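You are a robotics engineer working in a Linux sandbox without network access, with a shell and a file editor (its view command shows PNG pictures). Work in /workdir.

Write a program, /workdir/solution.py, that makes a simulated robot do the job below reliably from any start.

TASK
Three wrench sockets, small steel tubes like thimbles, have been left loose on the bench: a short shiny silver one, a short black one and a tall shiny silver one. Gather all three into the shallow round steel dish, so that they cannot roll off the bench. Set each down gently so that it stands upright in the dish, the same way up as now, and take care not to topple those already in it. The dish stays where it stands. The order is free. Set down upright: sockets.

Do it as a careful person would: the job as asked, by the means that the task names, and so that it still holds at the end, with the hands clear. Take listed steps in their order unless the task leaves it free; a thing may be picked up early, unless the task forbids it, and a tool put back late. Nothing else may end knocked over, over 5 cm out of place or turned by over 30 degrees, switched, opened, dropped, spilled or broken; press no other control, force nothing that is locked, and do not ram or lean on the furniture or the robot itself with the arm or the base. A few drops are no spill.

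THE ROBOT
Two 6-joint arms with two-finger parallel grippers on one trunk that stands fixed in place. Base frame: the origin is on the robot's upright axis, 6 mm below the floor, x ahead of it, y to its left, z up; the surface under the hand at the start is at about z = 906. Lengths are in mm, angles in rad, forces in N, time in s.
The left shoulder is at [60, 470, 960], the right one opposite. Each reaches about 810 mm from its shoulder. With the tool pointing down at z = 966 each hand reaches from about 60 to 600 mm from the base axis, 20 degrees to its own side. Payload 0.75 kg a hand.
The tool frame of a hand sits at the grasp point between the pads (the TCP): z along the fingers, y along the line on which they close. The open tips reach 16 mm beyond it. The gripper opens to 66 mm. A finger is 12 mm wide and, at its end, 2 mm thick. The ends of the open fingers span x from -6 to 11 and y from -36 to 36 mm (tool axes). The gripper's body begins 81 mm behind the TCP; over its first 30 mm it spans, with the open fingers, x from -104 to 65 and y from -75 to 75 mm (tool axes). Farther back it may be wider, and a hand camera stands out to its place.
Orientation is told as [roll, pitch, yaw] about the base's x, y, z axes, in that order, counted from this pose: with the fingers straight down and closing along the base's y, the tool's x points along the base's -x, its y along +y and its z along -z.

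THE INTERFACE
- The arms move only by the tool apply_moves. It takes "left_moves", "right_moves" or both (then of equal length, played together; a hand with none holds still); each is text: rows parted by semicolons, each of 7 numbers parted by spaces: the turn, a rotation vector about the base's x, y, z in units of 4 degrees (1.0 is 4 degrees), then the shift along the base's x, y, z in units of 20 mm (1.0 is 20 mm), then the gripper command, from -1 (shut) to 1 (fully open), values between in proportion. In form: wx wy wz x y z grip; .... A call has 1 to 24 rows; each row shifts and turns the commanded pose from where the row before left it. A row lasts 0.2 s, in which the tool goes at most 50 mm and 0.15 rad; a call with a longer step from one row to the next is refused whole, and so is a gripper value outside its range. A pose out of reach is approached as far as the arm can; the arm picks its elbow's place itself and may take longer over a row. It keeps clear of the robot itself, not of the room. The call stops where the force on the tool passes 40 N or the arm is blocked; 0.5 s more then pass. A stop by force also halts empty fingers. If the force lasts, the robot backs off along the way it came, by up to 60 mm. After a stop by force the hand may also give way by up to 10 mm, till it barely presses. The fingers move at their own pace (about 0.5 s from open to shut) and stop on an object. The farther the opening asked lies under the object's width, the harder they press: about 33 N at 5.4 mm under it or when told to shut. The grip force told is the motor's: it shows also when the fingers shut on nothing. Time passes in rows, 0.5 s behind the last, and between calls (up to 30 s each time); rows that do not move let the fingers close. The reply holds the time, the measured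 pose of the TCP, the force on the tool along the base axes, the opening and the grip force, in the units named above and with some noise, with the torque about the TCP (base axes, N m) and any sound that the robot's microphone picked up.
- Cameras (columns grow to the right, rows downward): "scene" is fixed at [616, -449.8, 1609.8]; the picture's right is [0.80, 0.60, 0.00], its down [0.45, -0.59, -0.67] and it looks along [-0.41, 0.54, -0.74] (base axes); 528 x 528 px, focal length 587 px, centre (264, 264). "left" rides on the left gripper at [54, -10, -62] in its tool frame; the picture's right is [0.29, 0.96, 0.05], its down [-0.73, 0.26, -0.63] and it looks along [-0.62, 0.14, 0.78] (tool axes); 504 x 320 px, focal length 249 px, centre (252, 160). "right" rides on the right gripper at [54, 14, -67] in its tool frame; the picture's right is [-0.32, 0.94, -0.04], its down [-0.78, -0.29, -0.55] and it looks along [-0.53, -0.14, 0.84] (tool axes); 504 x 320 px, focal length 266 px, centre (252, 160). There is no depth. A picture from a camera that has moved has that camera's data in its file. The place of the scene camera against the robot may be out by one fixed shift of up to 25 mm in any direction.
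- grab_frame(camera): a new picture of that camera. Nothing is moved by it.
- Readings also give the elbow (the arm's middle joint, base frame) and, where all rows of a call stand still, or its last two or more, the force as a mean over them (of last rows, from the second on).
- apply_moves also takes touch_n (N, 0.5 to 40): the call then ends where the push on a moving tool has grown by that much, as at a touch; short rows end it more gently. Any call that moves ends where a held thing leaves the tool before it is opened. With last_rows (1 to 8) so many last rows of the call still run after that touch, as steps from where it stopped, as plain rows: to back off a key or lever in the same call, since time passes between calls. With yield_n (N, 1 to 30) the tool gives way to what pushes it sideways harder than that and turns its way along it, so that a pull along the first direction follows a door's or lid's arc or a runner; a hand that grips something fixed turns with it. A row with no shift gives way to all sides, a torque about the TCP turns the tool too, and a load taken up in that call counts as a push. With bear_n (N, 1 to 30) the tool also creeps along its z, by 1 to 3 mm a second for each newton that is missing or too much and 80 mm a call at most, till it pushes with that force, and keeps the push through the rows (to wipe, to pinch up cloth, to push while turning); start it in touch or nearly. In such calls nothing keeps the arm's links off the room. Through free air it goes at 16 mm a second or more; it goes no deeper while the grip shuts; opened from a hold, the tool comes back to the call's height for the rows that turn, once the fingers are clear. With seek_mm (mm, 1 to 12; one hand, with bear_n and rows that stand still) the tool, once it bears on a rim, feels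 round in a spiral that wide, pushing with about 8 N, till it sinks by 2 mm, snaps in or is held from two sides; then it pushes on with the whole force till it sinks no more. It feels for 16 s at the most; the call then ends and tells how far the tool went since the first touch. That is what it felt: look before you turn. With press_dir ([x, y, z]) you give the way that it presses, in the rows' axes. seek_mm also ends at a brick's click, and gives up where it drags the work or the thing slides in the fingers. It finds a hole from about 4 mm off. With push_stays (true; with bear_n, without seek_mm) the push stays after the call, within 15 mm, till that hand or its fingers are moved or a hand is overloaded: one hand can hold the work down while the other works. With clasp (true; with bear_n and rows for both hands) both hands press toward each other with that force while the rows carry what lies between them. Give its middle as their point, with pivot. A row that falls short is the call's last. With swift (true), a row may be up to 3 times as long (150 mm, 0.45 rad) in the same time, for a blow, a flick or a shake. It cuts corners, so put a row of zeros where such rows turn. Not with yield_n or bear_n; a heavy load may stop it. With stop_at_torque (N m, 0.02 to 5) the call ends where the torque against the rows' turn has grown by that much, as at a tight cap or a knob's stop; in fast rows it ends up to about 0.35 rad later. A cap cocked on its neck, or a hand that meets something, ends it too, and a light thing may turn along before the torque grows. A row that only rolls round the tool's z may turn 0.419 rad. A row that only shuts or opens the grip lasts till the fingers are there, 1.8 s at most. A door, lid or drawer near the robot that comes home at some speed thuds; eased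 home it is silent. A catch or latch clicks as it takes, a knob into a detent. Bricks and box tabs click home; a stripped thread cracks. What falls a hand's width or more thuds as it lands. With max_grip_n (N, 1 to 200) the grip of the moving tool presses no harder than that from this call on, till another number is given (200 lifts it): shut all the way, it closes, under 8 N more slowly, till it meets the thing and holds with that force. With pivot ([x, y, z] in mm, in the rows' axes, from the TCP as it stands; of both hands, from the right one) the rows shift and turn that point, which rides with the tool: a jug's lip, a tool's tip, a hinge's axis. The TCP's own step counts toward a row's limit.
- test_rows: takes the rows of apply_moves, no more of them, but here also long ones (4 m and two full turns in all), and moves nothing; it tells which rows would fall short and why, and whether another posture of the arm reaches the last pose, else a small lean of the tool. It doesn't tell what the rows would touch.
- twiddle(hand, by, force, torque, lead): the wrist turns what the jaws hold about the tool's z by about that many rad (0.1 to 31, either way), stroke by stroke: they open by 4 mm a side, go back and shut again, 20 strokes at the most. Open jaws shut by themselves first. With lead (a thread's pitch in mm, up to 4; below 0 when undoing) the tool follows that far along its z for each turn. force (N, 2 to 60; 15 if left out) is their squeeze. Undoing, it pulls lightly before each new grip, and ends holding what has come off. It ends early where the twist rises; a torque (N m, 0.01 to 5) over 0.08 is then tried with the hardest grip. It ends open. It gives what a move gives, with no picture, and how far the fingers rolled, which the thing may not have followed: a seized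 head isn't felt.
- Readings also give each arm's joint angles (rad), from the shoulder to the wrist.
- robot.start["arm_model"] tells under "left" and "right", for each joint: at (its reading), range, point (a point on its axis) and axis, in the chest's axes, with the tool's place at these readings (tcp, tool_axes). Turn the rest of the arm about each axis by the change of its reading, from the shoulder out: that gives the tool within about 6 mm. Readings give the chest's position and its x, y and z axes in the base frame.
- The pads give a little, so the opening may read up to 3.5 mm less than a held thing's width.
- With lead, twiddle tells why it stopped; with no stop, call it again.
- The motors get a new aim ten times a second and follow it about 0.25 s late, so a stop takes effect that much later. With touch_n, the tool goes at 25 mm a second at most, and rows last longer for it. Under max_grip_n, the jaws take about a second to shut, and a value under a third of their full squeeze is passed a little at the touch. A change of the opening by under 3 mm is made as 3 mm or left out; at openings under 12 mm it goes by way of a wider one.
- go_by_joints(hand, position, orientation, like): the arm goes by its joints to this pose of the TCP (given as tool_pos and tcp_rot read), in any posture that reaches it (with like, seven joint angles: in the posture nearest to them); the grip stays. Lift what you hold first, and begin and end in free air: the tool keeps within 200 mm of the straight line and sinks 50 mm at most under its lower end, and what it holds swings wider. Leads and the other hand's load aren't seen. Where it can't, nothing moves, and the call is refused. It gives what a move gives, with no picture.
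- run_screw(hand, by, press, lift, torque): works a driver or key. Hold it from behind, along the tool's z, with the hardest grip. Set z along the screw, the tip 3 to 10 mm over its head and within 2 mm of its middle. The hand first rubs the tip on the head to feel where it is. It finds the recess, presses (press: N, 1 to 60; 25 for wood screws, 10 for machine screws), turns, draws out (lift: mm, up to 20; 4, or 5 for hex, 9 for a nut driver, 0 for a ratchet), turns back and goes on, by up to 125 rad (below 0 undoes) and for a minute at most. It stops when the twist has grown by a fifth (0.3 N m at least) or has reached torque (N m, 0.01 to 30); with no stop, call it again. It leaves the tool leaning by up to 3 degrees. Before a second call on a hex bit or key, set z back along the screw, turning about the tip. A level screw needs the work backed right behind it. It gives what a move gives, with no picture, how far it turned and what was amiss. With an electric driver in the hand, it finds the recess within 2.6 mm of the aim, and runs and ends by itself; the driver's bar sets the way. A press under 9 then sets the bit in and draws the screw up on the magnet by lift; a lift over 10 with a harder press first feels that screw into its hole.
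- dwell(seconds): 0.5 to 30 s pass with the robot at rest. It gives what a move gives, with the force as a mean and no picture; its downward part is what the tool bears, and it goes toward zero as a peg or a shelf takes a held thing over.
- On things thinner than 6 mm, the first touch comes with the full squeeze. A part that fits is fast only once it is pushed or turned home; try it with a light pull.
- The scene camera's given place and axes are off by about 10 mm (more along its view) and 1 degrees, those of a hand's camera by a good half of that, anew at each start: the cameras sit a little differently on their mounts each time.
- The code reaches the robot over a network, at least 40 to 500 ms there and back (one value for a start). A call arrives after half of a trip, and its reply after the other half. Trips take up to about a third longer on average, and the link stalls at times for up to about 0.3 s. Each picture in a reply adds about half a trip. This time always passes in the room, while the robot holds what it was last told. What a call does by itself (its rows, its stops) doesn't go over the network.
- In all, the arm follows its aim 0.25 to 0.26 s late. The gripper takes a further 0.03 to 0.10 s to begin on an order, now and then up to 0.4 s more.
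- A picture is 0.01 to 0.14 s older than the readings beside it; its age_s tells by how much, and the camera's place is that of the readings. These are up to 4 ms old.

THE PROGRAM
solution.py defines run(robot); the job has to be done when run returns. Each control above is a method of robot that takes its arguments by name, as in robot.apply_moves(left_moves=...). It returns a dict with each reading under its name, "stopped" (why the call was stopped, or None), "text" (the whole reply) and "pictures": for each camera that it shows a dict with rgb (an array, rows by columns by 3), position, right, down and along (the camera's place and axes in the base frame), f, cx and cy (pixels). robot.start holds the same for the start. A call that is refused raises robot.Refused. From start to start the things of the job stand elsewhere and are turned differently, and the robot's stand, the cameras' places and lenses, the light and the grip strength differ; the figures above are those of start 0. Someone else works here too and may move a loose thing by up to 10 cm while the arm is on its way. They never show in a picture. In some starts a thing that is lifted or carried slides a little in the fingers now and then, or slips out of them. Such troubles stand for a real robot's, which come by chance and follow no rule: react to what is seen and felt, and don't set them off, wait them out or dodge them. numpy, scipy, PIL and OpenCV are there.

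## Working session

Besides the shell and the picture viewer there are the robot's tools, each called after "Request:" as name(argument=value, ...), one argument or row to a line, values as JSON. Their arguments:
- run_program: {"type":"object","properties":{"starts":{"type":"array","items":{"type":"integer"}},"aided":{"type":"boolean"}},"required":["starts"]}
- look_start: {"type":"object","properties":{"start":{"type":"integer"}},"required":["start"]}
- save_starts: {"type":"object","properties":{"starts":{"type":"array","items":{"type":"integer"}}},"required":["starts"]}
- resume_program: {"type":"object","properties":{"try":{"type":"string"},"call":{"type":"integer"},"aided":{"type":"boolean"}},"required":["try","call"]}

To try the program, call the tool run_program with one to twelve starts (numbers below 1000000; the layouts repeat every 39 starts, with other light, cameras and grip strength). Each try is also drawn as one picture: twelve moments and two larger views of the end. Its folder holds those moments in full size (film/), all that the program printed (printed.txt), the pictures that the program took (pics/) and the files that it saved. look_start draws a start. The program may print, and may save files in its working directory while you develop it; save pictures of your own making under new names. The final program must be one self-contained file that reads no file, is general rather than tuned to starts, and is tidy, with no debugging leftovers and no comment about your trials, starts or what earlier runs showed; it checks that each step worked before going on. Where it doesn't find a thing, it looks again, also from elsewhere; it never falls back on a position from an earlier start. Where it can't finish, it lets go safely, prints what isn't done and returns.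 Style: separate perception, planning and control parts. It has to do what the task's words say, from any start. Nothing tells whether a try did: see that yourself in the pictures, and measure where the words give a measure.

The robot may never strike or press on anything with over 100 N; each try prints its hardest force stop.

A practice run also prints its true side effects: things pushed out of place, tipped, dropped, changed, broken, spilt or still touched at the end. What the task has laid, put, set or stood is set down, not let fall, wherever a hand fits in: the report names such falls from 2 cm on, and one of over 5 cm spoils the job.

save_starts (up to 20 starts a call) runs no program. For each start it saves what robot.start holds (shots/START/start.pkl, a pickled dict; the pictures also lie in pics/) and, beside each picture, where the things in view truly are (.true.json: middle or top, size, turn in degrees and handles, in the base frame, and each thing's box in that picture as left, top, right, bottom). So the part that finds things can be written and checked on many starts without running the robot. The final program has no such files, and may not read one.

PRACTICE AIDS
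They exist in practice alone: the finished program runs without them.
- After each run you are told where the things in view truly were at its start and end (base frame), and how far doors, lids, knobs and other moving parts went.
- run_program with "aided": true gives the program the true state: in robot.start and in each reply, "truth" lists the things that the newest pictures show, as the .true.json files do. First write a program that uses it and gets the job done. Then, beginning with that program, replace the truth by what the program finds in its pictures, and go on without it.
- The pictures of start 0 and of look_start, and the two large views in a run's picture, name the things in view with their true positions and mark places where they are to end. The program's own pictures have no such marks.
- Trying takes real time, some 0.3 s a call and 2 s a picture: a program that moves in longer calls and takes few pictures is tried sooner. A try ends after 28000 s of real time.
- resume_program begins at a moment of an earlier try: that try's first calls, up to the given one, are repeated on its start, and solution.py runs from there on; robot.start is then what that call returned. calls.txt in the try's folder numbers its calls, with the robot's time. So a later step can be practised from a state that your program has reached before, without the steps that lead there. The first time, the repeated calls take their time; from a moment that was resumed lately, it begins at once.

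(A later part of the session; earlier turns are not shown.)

```bash
cd /workdir && cat src/p0*.py; tail -n 40 src/p3*.py
```

```text
"""Gather three wrench sockets into the steel dish and leave them standing upright.

The parts, in their order:
  geometry     the shapes of the fingers, the sockets and the dish
  perception   finds these shapes in pictures and keeps what is known of the bench
  planning     chooses the next socket, the hand, the grip and the place
  control      moves the arms by sight and touch, and checks each step

Lengths are in mm, angles in rad and forces in N. Positions have the base frame's axes, with
z counted from the bench's top, whose height is measured with the cameras.
"""

import contextlib
import copy
import functools
import itertools
from dataclasses import dataclass, field, replace

import cv2
import numpy as np
from scipy.spatial import KDTree
from scipy.spatial.transform import Rotation

# ---------------------------------------------------------------------------- geometry

UP = np.array([0.0, 0.0, 1.0])
TOOL_DOWN = np.diag([-1.0, 1.0, -1.0])
HANDS = ("left", "right")
FULL_OPENING = 66.0

# Points between the fingers, in the tool frame.
PAD_MIDDLE = np.array([2.6, 0.0, 1.4])
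PAD_END = np.array([3.0, 0.0, 6.0])
FINGERTIP = np.array([3.5, 0.0, 16.0])

# The bench's height in the base frame till it has been measured, and the area to search.
ROUGH_BENCH_HEIGHT = 903.0
WORK_AREA = (220.0, -480.0, 720.0, 480.0)


def unit(v):
    return v / np.maximum(np.linalg.norm(v, axis=-1, keepdims=True), 1e-9)


def spokes(count):
    """Level unit vectors, evenly spread round the circle."""
    angles = np.arange(count) * 2 * np.pi / count
    return np.stack([np.cos(angles), np.sin(angles), 0 * angles], axis=-1)


def turn_to(axis):
    """A turn that brings the upright onto this axis."""
    return Rotation.from_euler("yz", [np.arctan2(np.hypot(*axis[:2]), axis[2]),
                                      np.arctan2(axis[1], axis[0])])


def level_distance(a, b):
    return np.linalg.norm((a - b)[..., :2], axis=-1)


def corner_distance(a, b):
    """Signed distance from a body, given those from two of its faces that meet at right angles."""
    return np.hypot(np.maximum(a, 0), np.maximum(b, 0)) + np.minimum(np.maximum(a, b), 0)


def tool_pose(reading, hand):
    turn = Rotation.from_euler("xyz", reading[hand + "_tcp_rot"]).as_matrix()
    return np.array(reading[hand + "_tool_pos"], float), turn @ TOOL_DOWN


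def finger_section(opening, z):
    """Bounds (x_low, x_high, y_inner, y_outer) of the +y finger at the tool's z."""
    back = 16.0 - z
    return (-1.3 - 0.358 * back, 8.4 + 0.203 * back,
            opening / 2 + 0.098 * back, opening / 2 + 2.2 + 0.435 * back)


@dataclass(frozen=True)
class Kind:
    """Nominal shape of a socket: a tube, open at the top, on a narrower foot."""
    name: str
    shiny: bool
    height: float
    radius: float
    bore: float
    foot: float
    grip_depth: float

    def rest_height(self, slope):
        """How high the middle lies over the ground when the axis rises at this angle."""
        return self.height / 2 * abs(np.sin(slope)) + self.foot * np.cos(slope)


SHORT_SILVER = Kind("short silver socket", True, 34.3, 16.2, 11.15, 14.0, 12.0)
BLACK = Kind("black socket", False, 34.7, 16.5, 12.2, 14.4, 12.0)
TALL_SILVER = Kind("tall silver socket", True, 64.0, 18.2, 12.65, 16.1, 20.0)
KINDS = (SHORT_SILVER, BLACK, TALL_SILVER)

# Slopes of a toppled socket's axis. A lying one slopes a little, as its foot is narrower.
LYING, PROPPED, UPTURNED = 0.09, 0.63, -np.pi / 2


@dataclass
class Socket:
    """Top is the middle of the mouth, which the axis points to; score rates the sighting."""
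    kind: Kind
    top: np.ndarray
    axis: np.ndarray = field(default_factory=UP.copy)
    score: float = 0.0

    @classmethod
    def standing(cls, kind, base):
        return cls(kind, base + kind.height * UP)

    @classmethod
    def centred(cls, kind, middle, axis, score=0.0):
        return cls(kind, middle + kind.height / 2 * axis, axis, score)

    @property
    def base(self):
        return self.top - self.kind.height * self.axis

    @property
    def middle(self):
        return (self.top + self.base) / 2

    @property
    def upright(self):
        return self.axis[2] > 0.9

    @property
    def lying(self):
        return abs(self.axis[2]) < 0.2

    @property
    def upturned(self):
        return self.axis[2] < -0.99

    @property
    def slope(self):
        return np.arctan2(self.axis[2], np.hypot(*self.axis[:2]))

    @property
    def landmark(self):
        """The point that a picture tells best."""
        return self.top if self.upright else self.middle

    @property
    def grip_point(self):
        return self.top - self.kind.grip_depth * self.axis

    def hull(self):
        """Points on the socket's wall, from end to end."""
        ring = self.kind.radius * turn_to(self.axis).apply(spokes(12))
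        return (np.linspace(self.base, self.top, 3)[:, None] + ring).reshape(-1, 3)

    def distance(self, points):
        offset = points - self.middle
        along = offset @ self.axis
        across = np.sqrt(np.maximum((offset ** 2).sum(axis=-1) - along ** 2, 0)) - self.kind.radius
        return corner_distance(across, abs(along) - self.kind.height / 2)


@dataclass
class Dish:
    """A flat floor of the given radius with a flared wall; base is its middle on the bench."""
    base: np.ndarray
    radius: float
    score: float = 0.0

    @property
    def floor(self):
        return self.base + 0.078 * self.radius * UP

    @property
    def rim(self):
        return self.base + 0.546 * self.radius * UP

    @property
    def rim_radius(self):
        return 1.275 * self.radius

    def hull(self):
        return np.concatenate([self.base + self.radius * spokes(16),
                               self.rim + self.rim_radius * spokes(16)])

    def distance(self, points):
        """From each point to the dish's wall."""
        out = level_distance(points, self.base) - self.radius
        up = points[..., 2] - self.floor[2]
        run, rise = self.rim_radius - self.radius, self.rim[2] - self.floor[2]
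        share = np.clip((out * run + up * rise) / (run ** 2 + rise ** 2), 0, 1)
        return np.hypot(out - share * run, up - share * rise) - 3.0

    def clearance(self, points, inside):
        """The same for a hand that comes down inside or outside; below 0 on the wrong side."""
        out = level_distance(points, self.base) - self.rim_radius
        up = points[..., 2] - self.rim[2]
        flare = (self.rim_radius - self.radius) / (self.rim[2] - self.floor[2])
        through = np.maximum(flare * up - out, up)
        return np.where(inside, np.where(through < 0, through - 3.0, self.distance(points)),
                        corner_distance(out, up) - 3.0)

    def covers(self, point):
        return level_distance(point, self.base) < self.rim_radius

    def bears(self, socket):
        """Whether the socket stands upright on the floor, clear of the wall."""
        room = self.radius - socket.kind.foot
        return socket.upright and level_distance(socket.top, self.base) < room


class Clutter:
    """The other things on the bench, known by the cells they cover and taken as equally high."""
    HEIGHT = 70.0

    def __init__(self, cells):
        self.cells = KDTree(cells[:, :2])

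    def distance(self, points):
        aside = self.cells.query(points[..., :2], distance_upper_bound=80)[0]
        return np.hypot(np.minimum(aside, 80), np.maximum(points[..., 2] - self.HEIGHT, 0))

    def note(self, view, but=None):
        """Follow the sockets that stand on the open bench; tells whether one has been moved."""
        view = view.without(self.gathered() + self.astray(), margin=6)
        moved = False
        for kind, seen in find_standing(view, [s.kind for s in self.loose()]).items():
            seen = self.grounded(view, seen)
            taken = any(level_distance(seen.top, other.top) < 28 for other in self.others(kind))
            away = level_distance(seen.top, self.sockets[kind].top)
            if kind is not but and 28 < away < 140 and not taken and not self.dish.covers(seen.top):
                self.sockets[kind], moved = seen, True
        return moved

    def guesses(self, view):
        """Places where a view suggests that a missing socket may be, the likeliest first."""
        view = view.without(self.sockets.values(), margin=6)
        leads = {kind: self.last_seen.get(kind, self.dish.base) for kind in self.missing()}
        found = list(find_standing(view, self.missing()).values())
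        for kind, lead in leads.items():
            found += find_toppled(view, kind, around(lead, 260))
        places = np.reshape([self.grounded(view, socket).middle for socket in found], (-1, 3))
        scores = np.array([socket.score - level_distance(place, leads[socket.kind]) / 1500
                           for socket, place in zip(found, places)])
        return places[peaks(places, scores, 40, 3)]

    def identify(self, view, near):
        """The missing socket, in any pose, that a view from above shows near this place."""
        view, ground = view.without(self.sockets.values()), self.ground(near)
        base = np.array([*near[:2], ground])
        found = [track(view, Socket.standing(kind, base), 35) for kind in self.missing()]
        if any(found):
            return self.grounded(view, max(
                filter(None, found), key=lambda s: (looks_shiny(view, s) == s.kind.shiny, s.score)))
        found = []
        for kind in self.missing():
            slopes = [LYING, UPTURNED]
            if level_distance(near, self.dish.base) < self.dish.radius + kind.height - kind.radius:
                slopes += [PROPPED, -PROPPED]
            found += find_toppled(view, kind, around(near, 50), ground, slopes, 14)
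        return self.grounded(view, max(found, key=lambda s: s.score)) if found else None
```

```bash
cd /workdir && cat src/p4*.py
```

```text
# ---------------------------------------------------------------------------- planning

LEANS = np.radians([16, 22, 28, 33, 38, 42])
TWISTS = np.radians(np.arange(165, 60, -10)) * np.array([[1], [-1]])
STEEPEST_LEAN = np.radians(42)

# The places on offer in the dish lie on a circle with this share of the floor's radius.
SLOT_SHARE = 0.54
SLOT_COUNT = 24

TRANSFER_COST = 9.0
NUDGE_COST = 55.0
TOO_COSTLY = 1000.0


@dataclass
class Pose:
    """A tool pose. Twist is the yaw counted from the arm's bearing, lean the pitch.

    With a twist near pi the fingers lean away from the shoulder, which lengthens the
    reach, and the hand's camera looks straight down.
    """
    position: np.ndarray
    twist: float
    lean: float
    roll: float = 0.0

    def __getitem__(self, index):
        return Pose(self.position[index], self.twist[index], self.lean[index], self.roll[index])


@dataclass
class Transfer:
    """One hand takes a socket and leaves it as the result; the poses are those of the pad point.

    With the opening 0 it is a nudge: the shut fingertips push the socket along.
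    """
    hand: str
    opening: float
    pad: np.ndarray
    socket: Socket
    result: Socket
    pick: Pose
    place: Pose

    def back(self):
        return replace(self, result=self.socket, place=self.pick)


def pick_opening(socket, dish):
    tight = level_distance(socket.middle, dish.base) < dish.rim_radius + socket.kind.radius + 25
    return 2 * socket.kind.radius + (17 if tight else 26)


def release_opening(kind):
    return 2 * kind.radius + 11


def gripper_points(opening):
    """Points (tool frame) and radii of balls that stand for the fingers and the hand's body."""
    balls = []
    for side, z in itertools.product((-1, 1), (16, 4, -8, -22, -38, -55)):
        low, high, inner, outer = finger_section(opening, max(z, -45))
        balls += [(x, side * y, z, 0) for x in (low, high) for y in (inner, outer)]
    balls += [(x, y, -96, 19) for x in (-20, 12) for y in (-60, -30, 0, 30, 60)]
    balls += [(x, y, z, 19) for x, z in ((-92, -109), (-64, -122), (-98, -128)) for y in (-10, 10)]
    balls += [(56, y, -72, 18) for y in (-14, 14)]
    balls = np.array(balls, float)
    return balls[:, :3], balls[:, 3]


class Kinematics:
    """Which tool poses an arm reaches with its elbow up."""

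    def __init__(self, start, hand):
        model = start["arm_model"][hand]
        shoulder, elbow, wrist = np.array(model["point"])[[1, 3, 5]]
        self.shoulder = shoulder + start["chest position"] - ROUGH_BENCH_HEIGHT * UP
        self.upper = np.linalg.norm(elbow - shoulder)
        self.fore = np.linalg.norm(wrist - elbow)
        self.hand_length = np.linalg.norm(model["tcp"] - wrist)
        self.span = 0.962 * (self.upper + self.fore)
        self.easy_span = 0.925 * (self.upper + self.fore)
        self.twist_limit = model["range"][6][1] - 0.15
        self.failed = []

    def bearing(self, position):
        offset = position - self.shoulder
        return np.arctan2(offset[..., 1], offset[..., 0])

    def orientation(self, pose):
        angles = np.stack(np.broadcast_arrays(
            pose.roll, pose.lean, self.bearing(pose.position) + pose.twist), axis=-1)
        turns = Rotation.from_euler("xyz", angles.reshape(-1, 3)).as_matrix()
        return turns.reshape(*angles.shape, 3) @ TOOL_DOWN

    def pose(self, position, tool):
        turn = tool @ TOOL_DOWN
        twist = np.arctan2(turn[..., 1, 0], turn[..., 0, 0]) - self.bearing(position)
        return Pose(position, (twist + np.pi) % (2 * np.pi) - np.pi,
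                    -np.arcsin(np.clip(turn[..., 2, 0], -1, 1)),
                    np.arctan2(turn[..., 2, 1], turn[..., 2, 2]))

    def tcp_pose(self, pose, point):
        """The TCP's pose that puts a point of the tool frame at the given pose's position."""
        return replace(pose, position=pose.position - self.orientation(pose) @ point)

    def wrist(self, pose):
        """The wrist's place as seen from the shoulder."""
        return pose.position - self.hand_length * self.orientation(pose)[..., 2] - self.shoulder

    def posture(self, pose):
        """How far the upper arm is raised and how far the elbow is bent."""
        wrist = self.wrist(pose)
        length = np.linalg.norm(wrist, axis=-1)
        half_bend = np.arccos(np.minimum(length / (self.upper + self.fore), 1))
        return np.arcsin(wrist[..., 2] / length) + half_bend, 2 * half_bend

    def reaches(self, pose):
        """Whether the arm's length and the ranges of the wrist's joints allow the pose."""
        tool = self.orientation(pose)
        fingers, closing = tool[..., 2], tool[..., 1]
        wrist = self.wrist(pose)
        length = np.linalg.norm(wrist, axis=-1, keepdims=True)
        bend = (self.fore ** 2 + length ** 2 - self.upper ** 2) / (2 * self.fore * length)
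        slope = np.arccos(wrist[..., 2:] / length) + np.arccos(np.clip(bend, -1, 1))
        forearm = np.sin(slope) * unit(wrist * [1, 1, 0]) + np.cos(slope) * UP
        pitch = np.arccos(np.clip((forearm * fingers).sum(axis=-1), -1, 1))
        hinge = unit(np.cross(forearm, fingers))
        twist = np.arctan2((np.cross(closing, hinge) * fingers).sum(axis=-1),
                           (hinge * closing).sum(axis=-1))
        return ((length[..., 0] < self.span) & (length[..., 0] > 200) & (abs(hinge[..., 2]) < 0.75)
                & (pitch > 0.4) & (pitch < 2.05) & (abs(twist - pose.twist) < 1.5)
                & (np.maximum(abs(twist), abs(pose.twist) - 0.02) < self.twist_limit))

    def within_reach(self, pose, span):
        """The pose, drawn toward the shoulder till the wrist lies within the span."""
        for _ in range(3):
            wrist = self.wrist(pose)
            room = np.sqrt(span ** 2 - wrist[..., 2:] ** 2)
            excess = np.maximum(np.linalg.norm(wrist[..., :2], axis=-1, keepdims=True) - room, 0)
            pose = replace(pose, position=pose.position - excess * unit(wrist * [1, 1, 0]))
        return pose

    def doubt(self, pose):
        """The cost of trying a pose like one that has failed before."""
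        return sum(25.0 * (level_distance(pose.position, other.position) < 30)
                   * (abs(pose.twist - other.twist) < 0.3) for other in self.failed)

    def avoid_stretch(self, pose):
        """Reach less far after a stop in this pose; a straight elbow's friction reads as force."""
        if np.linalg.norm(self.wrist(pose)) > self.easy_span:
            self.span, self.easy_span = self.span - 4, self.easy_span - 8

    def way(self, start, goal, shares):
        """The poses at these shares of the straight way, bent in where it would leave the reach."""
        straight = Pose(start.position + shares[:, None] * (goal.position - start.position),
                        start.twist + shares * (goal.twist - start.twist),
                        start.lean + shares * (goal.lean - start.lean),
                        start.roll + shares * (goal.roll - start.roll))
        lengths = [np.linalg.norm(self.wrist(pose)) + 0.01 for pose in (start, goal)]
        return self.within_reach(straight, max(self.easy_span + 10, *lengths))


def other_hand(hand):
    return HANDS[1 - HANDS.index(hand)]


def crowding(clearance, wanted=12.0):
    """The cost of passing a thing with this clearance."""
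    return np.maximum(wanted - clearance, 0) ** 2 / 10 + 40.0 * (clearance < 0)


def spot_costs(spots, socket, bench, others):
    """For leaving a socket a while: prefers room, the way to the dish and the bench's middle."""
    things = [bench.dish, bench.clutter, *others]
    room = np.min([thing.distance(spots + 30 * UP) for thing in things], axis=0)
    way = level_distance(spots, socket.middle) + level_distance(spots, bench.dish.base)
    return (crowding(room - socket.kind.radius, 30) / 4 + way / 200
            + np.maximum(400 - spots[:, 0], 0) / 30
            + TOO_COSTLY * (bench.dish.covers(spots) | (room < socket.kind.radius + 6)))


class Grips:
    """The costs of an array of tool poses from which a socket is to be lifted so high."""

    def __init__(self, arm, poses, unease, opening, lift, dish):
        tools = arm.orientation(poses)
        lifted = replace(poses, position=poses.position + lift * UP)
        stretch = np.maximum(np.linalg.norm(arm.wrist(lifted), axis=-1) - arm.easy_span, 0)
        self.poses, self.dish, self.known = poses, dish, {}
        self.usable = arm.reaches(poses) & arm.reaches(lifted) & (unease < TOO_COSTLY)
        points, self.radii = gripper_points(opening)
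        tcps = np.broadcast_to(poses.position, tools.shape[:-1])[self.usable]
        self.points = tcps[:, None] + points @ np.swapaxes(tools[self.usable], 1, 2)
        body_heights = np.where(self.radii > 0, self.points[..., 2], np.inf)
        inside = dish.covers(tcps + tools[self.usable] @ FINGERTIP)
        self.own_cost = (TOO_COSTLY * ~self.usable + unease + arm.doubt(poses) + (stretch / 10) ** 2
                         + crowding(self.least(body_heights), 20)
                         + crowding(self.least(dish.clearance(self.points, inside[:, None]))))

    def least(self, distances):
        gaps = np.full(self.usable.shape, np.inf)
        gaps[self.usable] = (distances - self.radii).min(axis=-1)
        return gaps

    def clearance(self, thing):
        return self.least(thing.distance(self.points))

    def cost(self, sockets, index=slice(None)):
        """The costs with these other sockets about."""
        total = self.own_cost[index]
        for socket in sockets:
            key = (socket.kind, *socket.top)
                wanted = 12 if self.dish.covers(socket.middle) else 18
                self.known[key] = crowding(self.clearance(socket), wanted)
            total = total + self.known[key][index]
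        return total


def leaning_grips(arm, points, pad, opening, lift, dish):
    """Grips that lean away from the shoulder, indexed by point, lean, side and twist."""
    poses = arm.tcp_pose(Pose(points[:, None, None, None], TWISTS, LEANS[:, None, None]), pad)
    unease = (((np.degrees(poses.lean) - 26) / 10) ** 2
              + ((np.degrees(abs(poses.twist)) - 155) / 50) ** 2)
    return Grips(arm, poses, unease, opening, lift, dish)


class Gathering:
    """Chooses the order of the upright sockets, their places in the dish, hands and grips.

    A socket that no hand can bring all the way is first stood where both hands reach.
    Cost arrays are indexed by place, lean, side of the twist and twist.
    """

    def __init__(self, arms, bench):
        self.arms, self.bench, self.dish, self.sockets = arms, bench, bench.dish, bench.sockets
        spots = grid((340, -160, 541, 161), 0.0, 20.0)
        self.spots = spots[np.all([level_distance(spots, arm.shoulder) < 690
                                   for arm in arms.values()], axis=0)]
        self.slots = self.dish.floor + SLOT_SHARE * self.dish.radius * spokes(SLOT_COUNT)
        self.grips = functools.cache(self.make_grips)
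        self.relay = functools.cache(self.plan_relay)

    def make_grips(self, hand, kind, where):
        socket = self.sockets[kind]
        bases, opening, lift = {"pick": (socket.base[None], pick_opening(socket, self.dish), 25),
                                "spots": (self.spots, pick_opening(socket, self.dish), 50),
                                "slots": (self.slots, release_opening(kind), 48)}[where]
        points = Socket.standing(kind, bases).grip_point
        return leaning_grips(self.arms[hand], points, PAD_MIDDLE, opening, lift, self.dish)

    def transfer(self, hand, kind, pick, place, base):
        """Cost and transfer of the cheapest grip that serves both a pick and a set-down."""
        total = pick.min(axis=-1) + place.min(axis=-1)
        lean, side = np.unravel_index(total.argmin(), total.shape)
        ends = self.sockets[kind], Socket.standing(kind, base)
        poses = [Pose(socket.grip_point, TWISTS[side, costs[lean, side].argmin()], LEANS[lean])
                 for socket, costs in zip(ends, (pick, place))]
        opening = pick_opening(self.sockets[kind], self.dish)
        return total[lean, side], Transfer(hand, opening, PAD_MIDDLE, *ends, *poses)

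    def plan_relay(self, kind, taker, bystanders):
        """Costs of handing a socket over, by spot and the taker's grip, and the giver's costs."""
        giver = other_hand(taker)
        others = [self.sockets[other] for other in bystanders]
        pick = self.grips(giver, kind, "pick").cost(others, 0)
        give = self.grips(giver, kind, "spots").cost(others)
        take = self.grips(taker, kind, "spots").cost(others)
        giving = ((pick.min(axis=-1) + give.min(axis=-1)).min(axis=(1, 2)) + TRANSFER_COST
                  + spot_costs(self.spots, self.sockets[kind], self.bench, others))
        return giving[:, None, None] + take.min(axis=-1), pick, give

    def delivery(self, kind, slot, bystanders, in_dish):
        """Cost and first transfer of the cheapest way to get a socket to a slot."""
        others = [self.sockets[other] for other in bystanders] + in_dish
        options = []
        for hand in HANDS:
            pick = self.grips(hand, kind, "pick").cost(others, 0)
            place = self.grips(hand, kind, "slots").cost(others, slot)
            options.append(self.transfer(hand, kind, pick, place, self.slots[slot]))
            if place.min() < min(options[-1][0] - TRANSFER_COST, TOO_COSTLY):
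                costs, pick, give = self.relay(kind, hand, bystanders)
                costs = (costs + place.min(axis=-1)).min(axis=(1, 2))
                spot = costs.argmin()
                first = self.transfer(other_hand(hand), kind, pick, give[spot], self.spots[spot])
                options.append((costs[spot], first[1]))
        cost, transfer = min(options, key=lambda option: option[0])
        gaps = [other.distance(self.slots[slot] + 20 * UP) - kind.radius for other in in_dish]
        return cost + sum(2 * crowding(gap, 17) for gap in gaps), transfer

    @staticmethod
    def arrangements(count):
        """Sets of slots for this many sockets, each about a third of a turn from the next."""
        third = SLOT_COUNT // 3
        steps = [third] if count != 2 else [third - 1, third, third + 1]
        return {tuple((first + way * step * n) % SLOT_COUNT for n in range(count))
                for first in range(SLOT_COUNT) for way in (1, -1) for step in steps}

    def next_transfer(self, kinds):
        """The transfer with which the best way to bring in these kinds begins, else None."""
        best = (np.inf, None)
        staying = [socket for kind, socket in self.sockets.items() if kind not in kinds]
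        for order in itertools.permutations(kinds):
            for slots in self.arrangements(len(order)):
                in_dish, steps = list(staying), []
                for n, (kind, slot) in enumerate(zip(order, slots)):
                    steps.append(self.delivery(kind, slot, frozenset(order[n + 1:]), in_dish))
                    in_dish.append(Socket.standing(kind, self.slots[slot]))
                cost = sum(step[0] for step in steps)
                if cost < best[0] and steps[0][0] < TOO_COSTLY:
                    best = (cost, steps[0][1])
        return best[1]


class Righting:
    """Chooses how to get a socket from any pose to stand upright on a free spot of the bench.

    The hand turns it by a quarter at most, leaning one way to pick and the other way to set
    down. Where that won't do, the socket is first laid where it can be taken from its mouth's
    side. Cost arrays are indexed by the fingers' angle to the socket's axis and the spin about it.
    """
    TURNS = Rotation.from_euler("yz", np.mgrid[-140:141:10, 0:360:10].reshape(2, -1).T, True)

    def __init__(self, arms, bench, socket):
        self.arms, self.bench, self.socket = arms, bench, socket
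        self.others = bench.others(socket.kind)
        kind, spots = socket.kind, grid((360, -260, 541, 261), 0.0, 20.0)
        room = np.min([thing.distance(spots + 30 * UP)
                       for thing in [bench.dish, bench.clutter, *self.others]], axis=0)
        costs = spot_costs(spots, socket, bench, self.others) + crowding(room, 80) / 15
        chosen = peaks(spots, -costs, 55, 8)
        self.stands = [(costs[n], Socket.standing(kind, spots[n])) for n in chosen]
        self.beds = [(costs[n], Socket.centred(kind, spots[n] + kind.radius * UP, axis))
                     for n in chosen for axis in spokes(12)]

    def grips(self, hand, socket, picking, skew=0):
        """Poses and costs of all grips on a socket. It may be set down a little aslant."""
        arm, dish = self.arms[hand], self.bench.dish
        axis = unit(socket.axis * [1, 1, 0]) if socket.lying else socket.axis
        turns = Rotation.from_euler("z", skew, degrees=True) * turn_to(axis) * self.TURNS
        tools = turns.as_matrix().reshape(-1, 36, 3, 3) @ TOOL_DOWN
        point = socket.middle if skew else socket.grip_point
        poses = arm.pose(np.broadcast_to(point, tools.shape[:3]), tools)
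        lean, roll = np.degrees(poses.lean), np.degrees(poses.roll)
        barred = (abs(lean) > 51) | (abs(roll) > 25) | (tools[..., 2, 2] > -0.6)
        unease = (roll / 6) ** 2 + (lean / 30) ** 2
        if picking:
            barred |= (lean < -1) | (poses.lean > STEEPEST_LEAN)
            unease += (np.minimum(lean - 25, 0) / 10) ** 2
        poses.lean = np.clip(poses.lean, -STEEPEST_LEAN, STEEPEST_LEAN)
        opening = pick_opening(socket, dish) if picking else release_opening(socket.kind)
        grips = Grips(arm, arm.tcp_pose(poses, PAD_END), unease + TOO_COSTLY * barred, opening,
                      45 if dish.covers(point) else 30, dish)
        tips = grips.least(grips.points[..., 2]) - self.bench.ground(point)
        return poses, (grips.cost(self.others) + np.minimum(tips - 3, 0) ** 2 / 2
                       + crowding(grips.clearance(self.bench.clutter), 16))

    def skews(self):
        """How far off square (degrees) the fingers may take the socket if they only shift it."""
        if not self.socket.lying:
            return ()
        stubby = self.socket.kind.height < 2.3 * self.socket.kind.radius
        return (15, -15, 90, 75, 105) if stubby else (15, -15)

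    def transfers(self, hand, goals):
        """Cost and transfer of the cheapest ways to each goal, with the cost of going on."""
        ways = {skew: self.grips(hand, self.socket, True, skew) for skew in (0, *self.skews())}
        opening = pick_opening(self.socket, self.bench.dish)
        for onward, goal in goals:
            places, place = self.grips(hand, goal, False)
            for skew in ways if goal.lying else [0]:
                picks, pick = ways[skew]
                swing = abs(picks.twist[:, :, None] - places.twist[:, None])
                total = pick[:, :, None] + place[:, None] + swing + 10 * (swing > 3.4)
                angle, a, b = np.unravel_index(total.argmin(), total.shape)
                yield total.min() + onward + 2 * TRANSFER_COST * bool(skew), Transfer(
                    hand, opening, PAD_END, self.socket, goal, picks[angle, a], places[angle, b])

    def standing_costs(self, hand):
        """What it costs this hand to stand the socket up from each of the beds."""
        place = np.min([cost + self.grips(hand, stand, False)[1].min(axis=1)
                        for cost, stand in self.stands], axis=0)
        return [(self.grips(hand, bed, True)[1].min(axis=1) + place).min() for _, bed in self.beds]

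    def next_transfer(self):
        """Cost of the cheapest way, and the transfer that it begins with."""
        onward = np.min([self.standing_costs(hand) for hand in HANDS], axis=0) + TRANSFER_COST
        goals = self.stands + [(cost + more, bed) for (cost, bed), more in zip(self.beds, onward)
                               if more < onward.min() + TRANSFER_COST]
        return min((option for hand in HANDS for option in self.transfers(hand, goals)),
                   key=lambda option: option[0])


def finger_room(socket, dish):
    """How much room the dish's wall leaves beside a lying socket."""
    flank = socket.kind.radius * unit(np.cross(socket.axis, UP))
    return min(dish.distance(socket.grip_point + side * flank + rise * UP)
               for side in (-1, 1) for rise in (-8, 4, 16))


def plan_nudge(arms, bench, socket):
    """Cost and transfer of the best push that takes a lying socket off the dish's wall."""
    kind, dish, others = socket.kind, bench.dish, bench.others(socket.kind)
    along = unit(socket.axis * [1, 1, 0])
    core = socket.middle + np.linspace(-1, 1, 3)[:, None] * (kind.height / 2 - 12) * socket.axis
    ways = [(sign * way, half) for sign in (-1, 1)
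            for way, half in ((along, kind.height / 2), (np.cross(along, UP), kind.radius - 2))]
    options = []
    for (way, half), back, length, hand in itertools.product(ways, (5, 9), (15, 25, 40, 55), HANDS):
        result = replace(socket, top=socket.top + length * way)
        tips = socket.middle + 7 * UP - np.outer([half + back, half + 3 - length], way)
        grips = leaning_grips(arms[hand], tips, FINGERTIP, 0, 25, dish)
        costs = (grips.cost(others).mean(axis=0) + crowding(grips.clearance(socket)[0], 6)
                 + crowding(grips.clearance(bench.clutter)[0]) + TOO_COSTLY * ~grips.usable.all(0))
        swept = core + np.linspace(0.3, 1, 5)[:, None, None] * length * way
        gap = min(thing.distance(swept).min() for thing in [dish, bench.clutter, *others])
        cost = (NUDGE_COST + costs.min() + length / 15 + crowding(gap - kind.radius + 4, 8)
                + 2 * crowding(finger_room(result, dish), 20))
        lean, side, twist = np.unravel_index(costs.argmin(), costs.shape)
        poses = [Pose(tip, TWISTS[side, twist], LEANS[lean]) for tip in tips]
        options.append((cost, Transfer(hand, 0, FINGERTIP, socket, result, *poses)))
    return min(options, key=lambda option: option[0])


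def in_the_way(arm, transfer, bench):
    """The other sockets that hand or load would touch where a transfer begins and ends."""
    kind = transfer.socket.kind
    others = bench.others(kind)
    gaps = [other.distance(transfer.result.hull()).min() - 2 for other in others]
    for pose, opening in ((transfer.pick, transfer.opening),
                          (transfer.place, min(transfer.opening, release_opening(kind)))):
        points, radii = gripper_points(opening)
        points = pose.position + (points - transfer.pad) @ arm.orientation(pose).T
        gaps = np.minimum(gaps, [(other.distance(points) - radii).min() for other in others])
    return [other for other, gap in zip(others, gaps) if gap < 1]


def next_transfer(arms, bench):
    """Stand up what has toppled, else gather; first clear away a socket that is in the way."""
    def to_free_spot(sockets):
        options = [Righting(arms, bench, socket).next_transfer() for socket in sockets]
        options += [plan_nudge(arms, bench, socket) for socket in sockets
                    if socket.lying and finger_room(socket, bench.dish) < 16]
        return min([(TOO_COSTLY, None), *options], key=lambda option: option[0])[1]

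    transfer = to_free_spot(bench.astray())
    if transfer is None and bench.loose():
        transfer = Gathering(arms, bench).next_transfer([s.kind for s in bench.loose()])
    blocking = in_the_way(arms[transfer.hand], transfer, bench) if transfer else []
    return to_free_spot([socket for socket in blocking if socket.upright]) or transfer


def carry_height(arm, start, goal, load, opening, things):
    """The lowest TCP height at which hand and load (tool frame) pass over all things."""
    points, radii = gripper_points(opening)
    points, radii = np.concatenate([points, load]), np.concatenate([radii, np.zeros(len(load))])
    way = arm.way(start, goal, np.linspace(0, 1, 40))
    swept = (way.position * [1, 1, 0])[:, None] + points @ np.swapaxes(arm.orientation(way), 1, 2)
    height = 25 - swept[..., 2].min()
    while min((thing.distance(swept + height * UP) - radii).min() for thing in things) < 15:
        height += 3
    return height
```

```bash
cd /workdir && cat src/p5*.py src/z_dev.py
```

```text
# ----------------------------------------------------------------------------- control

SAFE_HEIGHT = 115.0               # of the TCP, to pass over all things on the bench
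LOOKING_TWIST = np.radians(150)   # turns a leaning hand's camera straight down
SHOULDER_LAG = (-0.004, 0.038)    # how far the shoulder trails its aim, going down and going up
CONTACT_FORCE = 11.0              # more than the joints' friction shows on the way down
MOST_ROUNDS = 40


class Setback(Exception):
    """A step did not work out, so the job has to be looked at afresh."""


class Arm:
    """Moves one arm by what its motors read, corrected by what its camera has shown."""

    def __init__(self, robot, hand):
        self.robot, self.hand = robot, hand
        self.kinematics = Kinematics(robot.start, hand)
        self.read_pose = tool_pose(robot.start, hand)
        self.width = robot.start[hand + "_gripper_width"]
        self.camera = HandCamera(robot.start["pictures"][hand], *self.read_pose)
        self.camera.calibrate(robot.start["pictures"][hand], self.width)
        self.opening, self.squeeze, self.push = FULL_OPENING, 0.0, 0.0
        self.bench_height = ROUGH_BENCH_HEIGHT
        self.tilt = np.zeros(3)
        self.lag = 0.0
        self.load = None

    def heading(self, tcp):
        return Rotation.from_rotvec(self.kinematics.bearing(tcp)[..., None] * UP)

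    def tilt_turn(self, tcp):
        """How the hand is truly turned against its reading; the tilt swings with the arm."""
        return Rotation.from_rotvec(self.heading(tcp).apply(self.tilt))

    @property
    def tcp(self):
        return self.read_pose[0] - self.bench_height * UP

    @property
    def tool(self):
        return self.tilt_turn(self.tcp).as_matrix() @ self.read_pose[1]

    @property
    def pose(self):
        return self.kinematics.pose(self.tcp, self.tool)

    @property
    def held(self):
        """Where the load, which is kept in the tool frame, now is."""
        return replace(self.load, top=self.tcp + self.tool @ self.load.top,
                       axis=self.tool @ self.load.axis)

    def hold(self, socket):
        self.load = replace(socket, top=(socket.top - self.tcp) @ self.tool,
                            axis=socket.axis @ self.tool)

    def look(self):
        picture = self.robot.grab_frame(camera=self.hand)["pictures"][self.hand]
        self.read_pose = self.camera.read_tool_pose(picture)
        if self.width > 55 and self.camera.quality < 0.98:
            self.camera.calibrate(picture, self.width)
        return self.camera.view(picture, self.tcp, self.tool, self.width)

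    def learn_tilt(self, sightings, point):
        """Add a sighting of a still point, and fit the tilt that keeps it from seeming to drift.

        Gives the point as it lies with the new tilt.
        """
        offset = self.tilt_turn(self.tcp).inv().apply(point - self.tcp)
        sightings.append([*(self.tcp + offset)[:2], offset[2]])
        spread = np.array(sightings) - np.mean(sightings, axis=0)
        heading, depths, inertia = self.heading(self.tcp), spread[:, 2], 200.0
        slope = np.cross(heading.apply(self.tilt), UP)[:2]
        slope = (inertia * slope - depths @ spread[:, :2]) / (inertia + depths @ depths)
        self.tilt = np.clip(heading.inv().apply(np.cross(UP, [*slope, 0])), -0.14, 0.14)
        return self.tcp + self.tilt_turn(self.tcp).apply(offset)

    def play(self, turns, shifts):
        rows = []
        for turn, shift in zip(turns, shifts):
            parts = int(max(np.linalg.norm(turn) / 0.145, np.linalg.norm(shift) / 48)) + 1
            rows += [np.concatenate([np.degrees(turn) / 4, shift / 20]) / parts] * parts
        for first in range(0, len(rows), 24):
            self.send(rows[first:first + 24])

    def call(self, rows):
        """Play the rows and take the readings; gives why the arm was stopped, or None."""
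        grip = 2 * self.opening / FULL_OPENING - 1
        text = ";".join(" ".join(f"{value:.4f}" for value in (*row, grip)) for row in rows)
        try:
            reply = self.robot.apply_moves(**{self.hand + "_moves": text})
        except self.robot.Refused as refusal:
            raise Setback(f"a move was refused ({refusal})") from refusal
        self.read_pose = tool_pose(reply, self.hand)
        self.width = reply[self.hand + "_gripper_width"]
        self.squeeze = reply[self.hand + "_grasp_force"]
        self.push = reply[self.hand + "_ft_force"][2]
        if reply["stopped"]:
            self.lag = 0.0
        return reply["stopped"]

    def send(self, rows):
        """Play the rows and make sure that they ran through and that the load is still held."""
        stopped = self.call(rows)
        if self.load and not self.grips(self.load.kind):
            self.call(np.zeros((1, 6)))
            if not self.grips(self.load.kind):
                raise Setback(f"the {self.load.kind.name} has left the fingers")
        if stopped:
            self.kinematics.avoid_stretch(self.pose)
            raise Setback(f"the {self.hand} arm was stopped ({stopped})")

    def grips(self, kind):
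        return self.opening == 0 and self.squeeze > 5 and -10 < self.width - 2 * kind.radius < 9

    def set_opening(self, opening):
        self.opening = opening
        self.send(np.zeros((2, 6)))

    def follow(self, way):
        """Go through the poses, aiming ahead of the shoulder by what its friction holds back."""
        lags = [self.lag]
        for raising in np.diff(self.kinematics.posture(way)[0]):
            lags.append(np.clip(lags[-1] + 5 * raising, *SHOULDER_LAG))
        self.lag = lags[-1]
        hinges = unit(np.cross(self.kinematics.wrist(way), UP))
        ahead = Rotation.from_rotvec(np.array(lags)[:, None] * hinges)
        tools = (ahead * self.tilt_turn(way.position).inv()
                 * Rotation.from_matrix(self.kinematics.orientation(way)))
        self.play((tools[1:] * tools[:-1].inv()).as_rotvec(),
                  np.diff(ahead.apply(way.position - self.kinematics.shoulder), axis=0))

    def move(self, goal):
        """Go straight to the goal, or as near as the arm reaches, easing in and out."""
        kinematics, start = self.kinematics, self.pose
        goal = kinematics.within_reach(goal, kinematics.span + 4)
        shares = np.linspace(0, 1, 30)
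        way = kinematics.way(start, goal, shares)
        tools, bends = Rotation.from_matrix(kinematics.orientation(way)), kinematics.posture(way)[1]
        strides = np.linalg.norm(np.diff(way.position, axis=0), axis=1)
        rows = np.max([strides / (16 if self.load else 26),
                       (tools[1:] * tools[:-1].inv()).magnitude() / 0.085,
                       abs(np.diff(bends)) / (0.07 * bends[1:] + 0.005)], axis=0)
        done = np.cumsum([0, *rows + 1e-6])
        eased = (1 - np.cos(np.linspace(0, np.pi, int(done[-1]) + 2))) / 2
        self.follow(kinematics.way(start, goal, np.interp(eased * done[-1], done, shares)))

    def shift(self, offset):
        self.move(replace(self.pose, position=self.tcp + offset))

    def rise(self, height):
        """Go straight up till the TCP is at least this high."""
        goal = replace(self.pose, position=np.array([*self.tcp[:2], height + 3]))
        for _ in range(6):
            if self.tcp[2] >= height - 3:
                return
            self.move(goal)
        raise Setback(f"the {self.hand} arm does not rise")

    def park(self, twist=None):
        """Stand aside, high in front of the shoulder."""
        place = (self.kinematics.shoulder * [1, 0.95, 0]) + [235, 0, 210]
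        if level_distance(self.tcp, place) > 40 or twist is not None:
            self.rise(SAFE_HEIGHT)
            self.move(Pose(place, self.pose.twist if twist is None else twist, np.radians(10)))

    def hover(self, pose, height):
        """Travel to above the pose, clear of all that stands on the bench."""
        if abs(pose.twist - self.pose.twist) > 2.7:
            self.park()
            self.park(pose.twist)
        self.rise(SAFE_HEIGHT)
        goal = replace(pose, position=np.array([*pose.position[:2], height]))
        self.move(self.kinematics.within_reach(goal, self.kinematics.span - 8))

    def look_down(self, point, height, side=None):
        """The view from above a point; the farther it lies, the more the hand leans out."""
        twist = np.copysign(LOOKING_TWIST, side or self.pose.twist)
        lean = np.interp(level_distance(point, self.kinematics.shoulder), [610, 720], [28, 46])
        self.hover(Pose(point, twist, np.radians(lean)), height)
        return self.look()

    def offset_to(self, point, target):
        return target - self.tcp - self.tool @ point

    def lower(self, point, target, tolerance=1.5):
        """Bring a point of the tool frame down onto the target, keeping over it all the way."""
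        error = self.offset_to(point, target)
        for _ in range(14):
            aside, height = np.hypot(*error[:2]), self.tcp[2]
            if aside < tolerance and error[2] > -2:
                return
            self.shift([*error[:2], 0 if aside > 5 else np.clip(0.9 * error[2], -14, 0)])
            error = self.offset_to(point, target)
            if self.push > CONTACT_FORCE and height - self.tcp[2] < 2.5:
                self.shift(2 * UP)
                break
        if np.hypot(*error[:2]) > 4 or error[2] < -6:
            self.kinematics.failed.append(self.pose)
            raise Setback(f"the {self.hand} hand does not get down to its aim")

    def sweep(self, point, target):
        """Take a point of the tool frame to the target in short, slow steps."""
        way = self.offset_to(point, target)
        for share in np.linspace(1, 0, int(np.linalg.norm(way) / 5) + 2)[1:]:
            self.shift(self.offset_to(point, target - share * way))

    def touch_down(self, rest, slack):
        """Let the load sink in small steps till it is borne, its middle within slack of rest.

        Friction also halts the arm for some steps, so a short halt counts only with a push.
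        """
        heights = [self.held.middle[2] - rest]
        while heights[-1] > -slack - 6:
            self.shift(-2.5 * UP)
            heights.append(self.held.middle[2] - rest)
            steps = 3 if self.push > CONTACT_FORCE - 1.5 else 7
            if len(heights) > steps and heights[-1 - steps] - heights[-1] < 2.0:
                if heights[-1] < slack:
                    return
                if self.push > CONTACT_FORCE + 4:
                    break
        raise Setback("the socket found no footing where it was expected")

    def ease(self):
        """Take back the push, so that the hand won't sink when the fingers open."""
        for _ in range(15):
            self.shift(3 * UP)
            if self.push < CONTACT_FORCE - 2:
                return

    def let_go(self):
        """Open the fingers a little and draw them off upward."""
        self.ease()
        socket, self.load = self.held, None
        self.set_opening(release_opening(socket.kind))
        self.rise(socket.hull()[:, 2].max() + 25)
        self.rise(SAFE_HEIGHT)
        self.opening = FULL_OPENING


import pickle as _pickle, sys as _sys
_job_run = run


class _Recorder:
    def __init__(self, robot):
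        self._robot, self.Refused = robot, robot.Refused
        self.log = [("start", "", {}, robot.start)]
        self.start = {k: v for k, v in robot.start.items() if k != "truth"}

    def __getattr__(self, name):
        def call(**kw):
            f, names = _sys._getframe(1), []
            while f and f.f_code.co_name != "work":
                names.append(f.f_code.co_name)
                f = f.f_back
            try:
                reply = getattr(self._robot, name)(**kw)
            except self.Refused as e:
                self.log.append((name, ">".join(names[::-1]), kw, {"refused": str(e)}))
                raise
            self.log.append((name, ">".join(names[::-1]), kw, reply))
            return {k: v for k, v in reply.items() if k != "truth"}
        return call


def run(robot):
    recorder = _Recorder(robot)
    try:
        _job_run(recorder)
    finally:
        _pickle.dump(recorder.log, open("log.pkl", "wb"))


import builtins as _builtins
def print(*a): _builtins.print(" ".join(map(str, a))[:120])
_perform = Job.perform
def _loud(self, t):
    f = lambda p: "(%d %d %d)" % tuple(np.round(np.degrees([p.twist, p.lean, p.roll])))
    if t.pad is not PAD_MIDDLE:
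        print(len(getattr(self.survey.robot, "log", [])), t.socket.kind.name[:5], t.hand[0], t.socket.middle[:2].round(), f(t.pick), f(t.place), "UP" if t.result.upright else "lay" if t.opening else "nudge")
    _perform(self, t)
Job.perform = _loud
```

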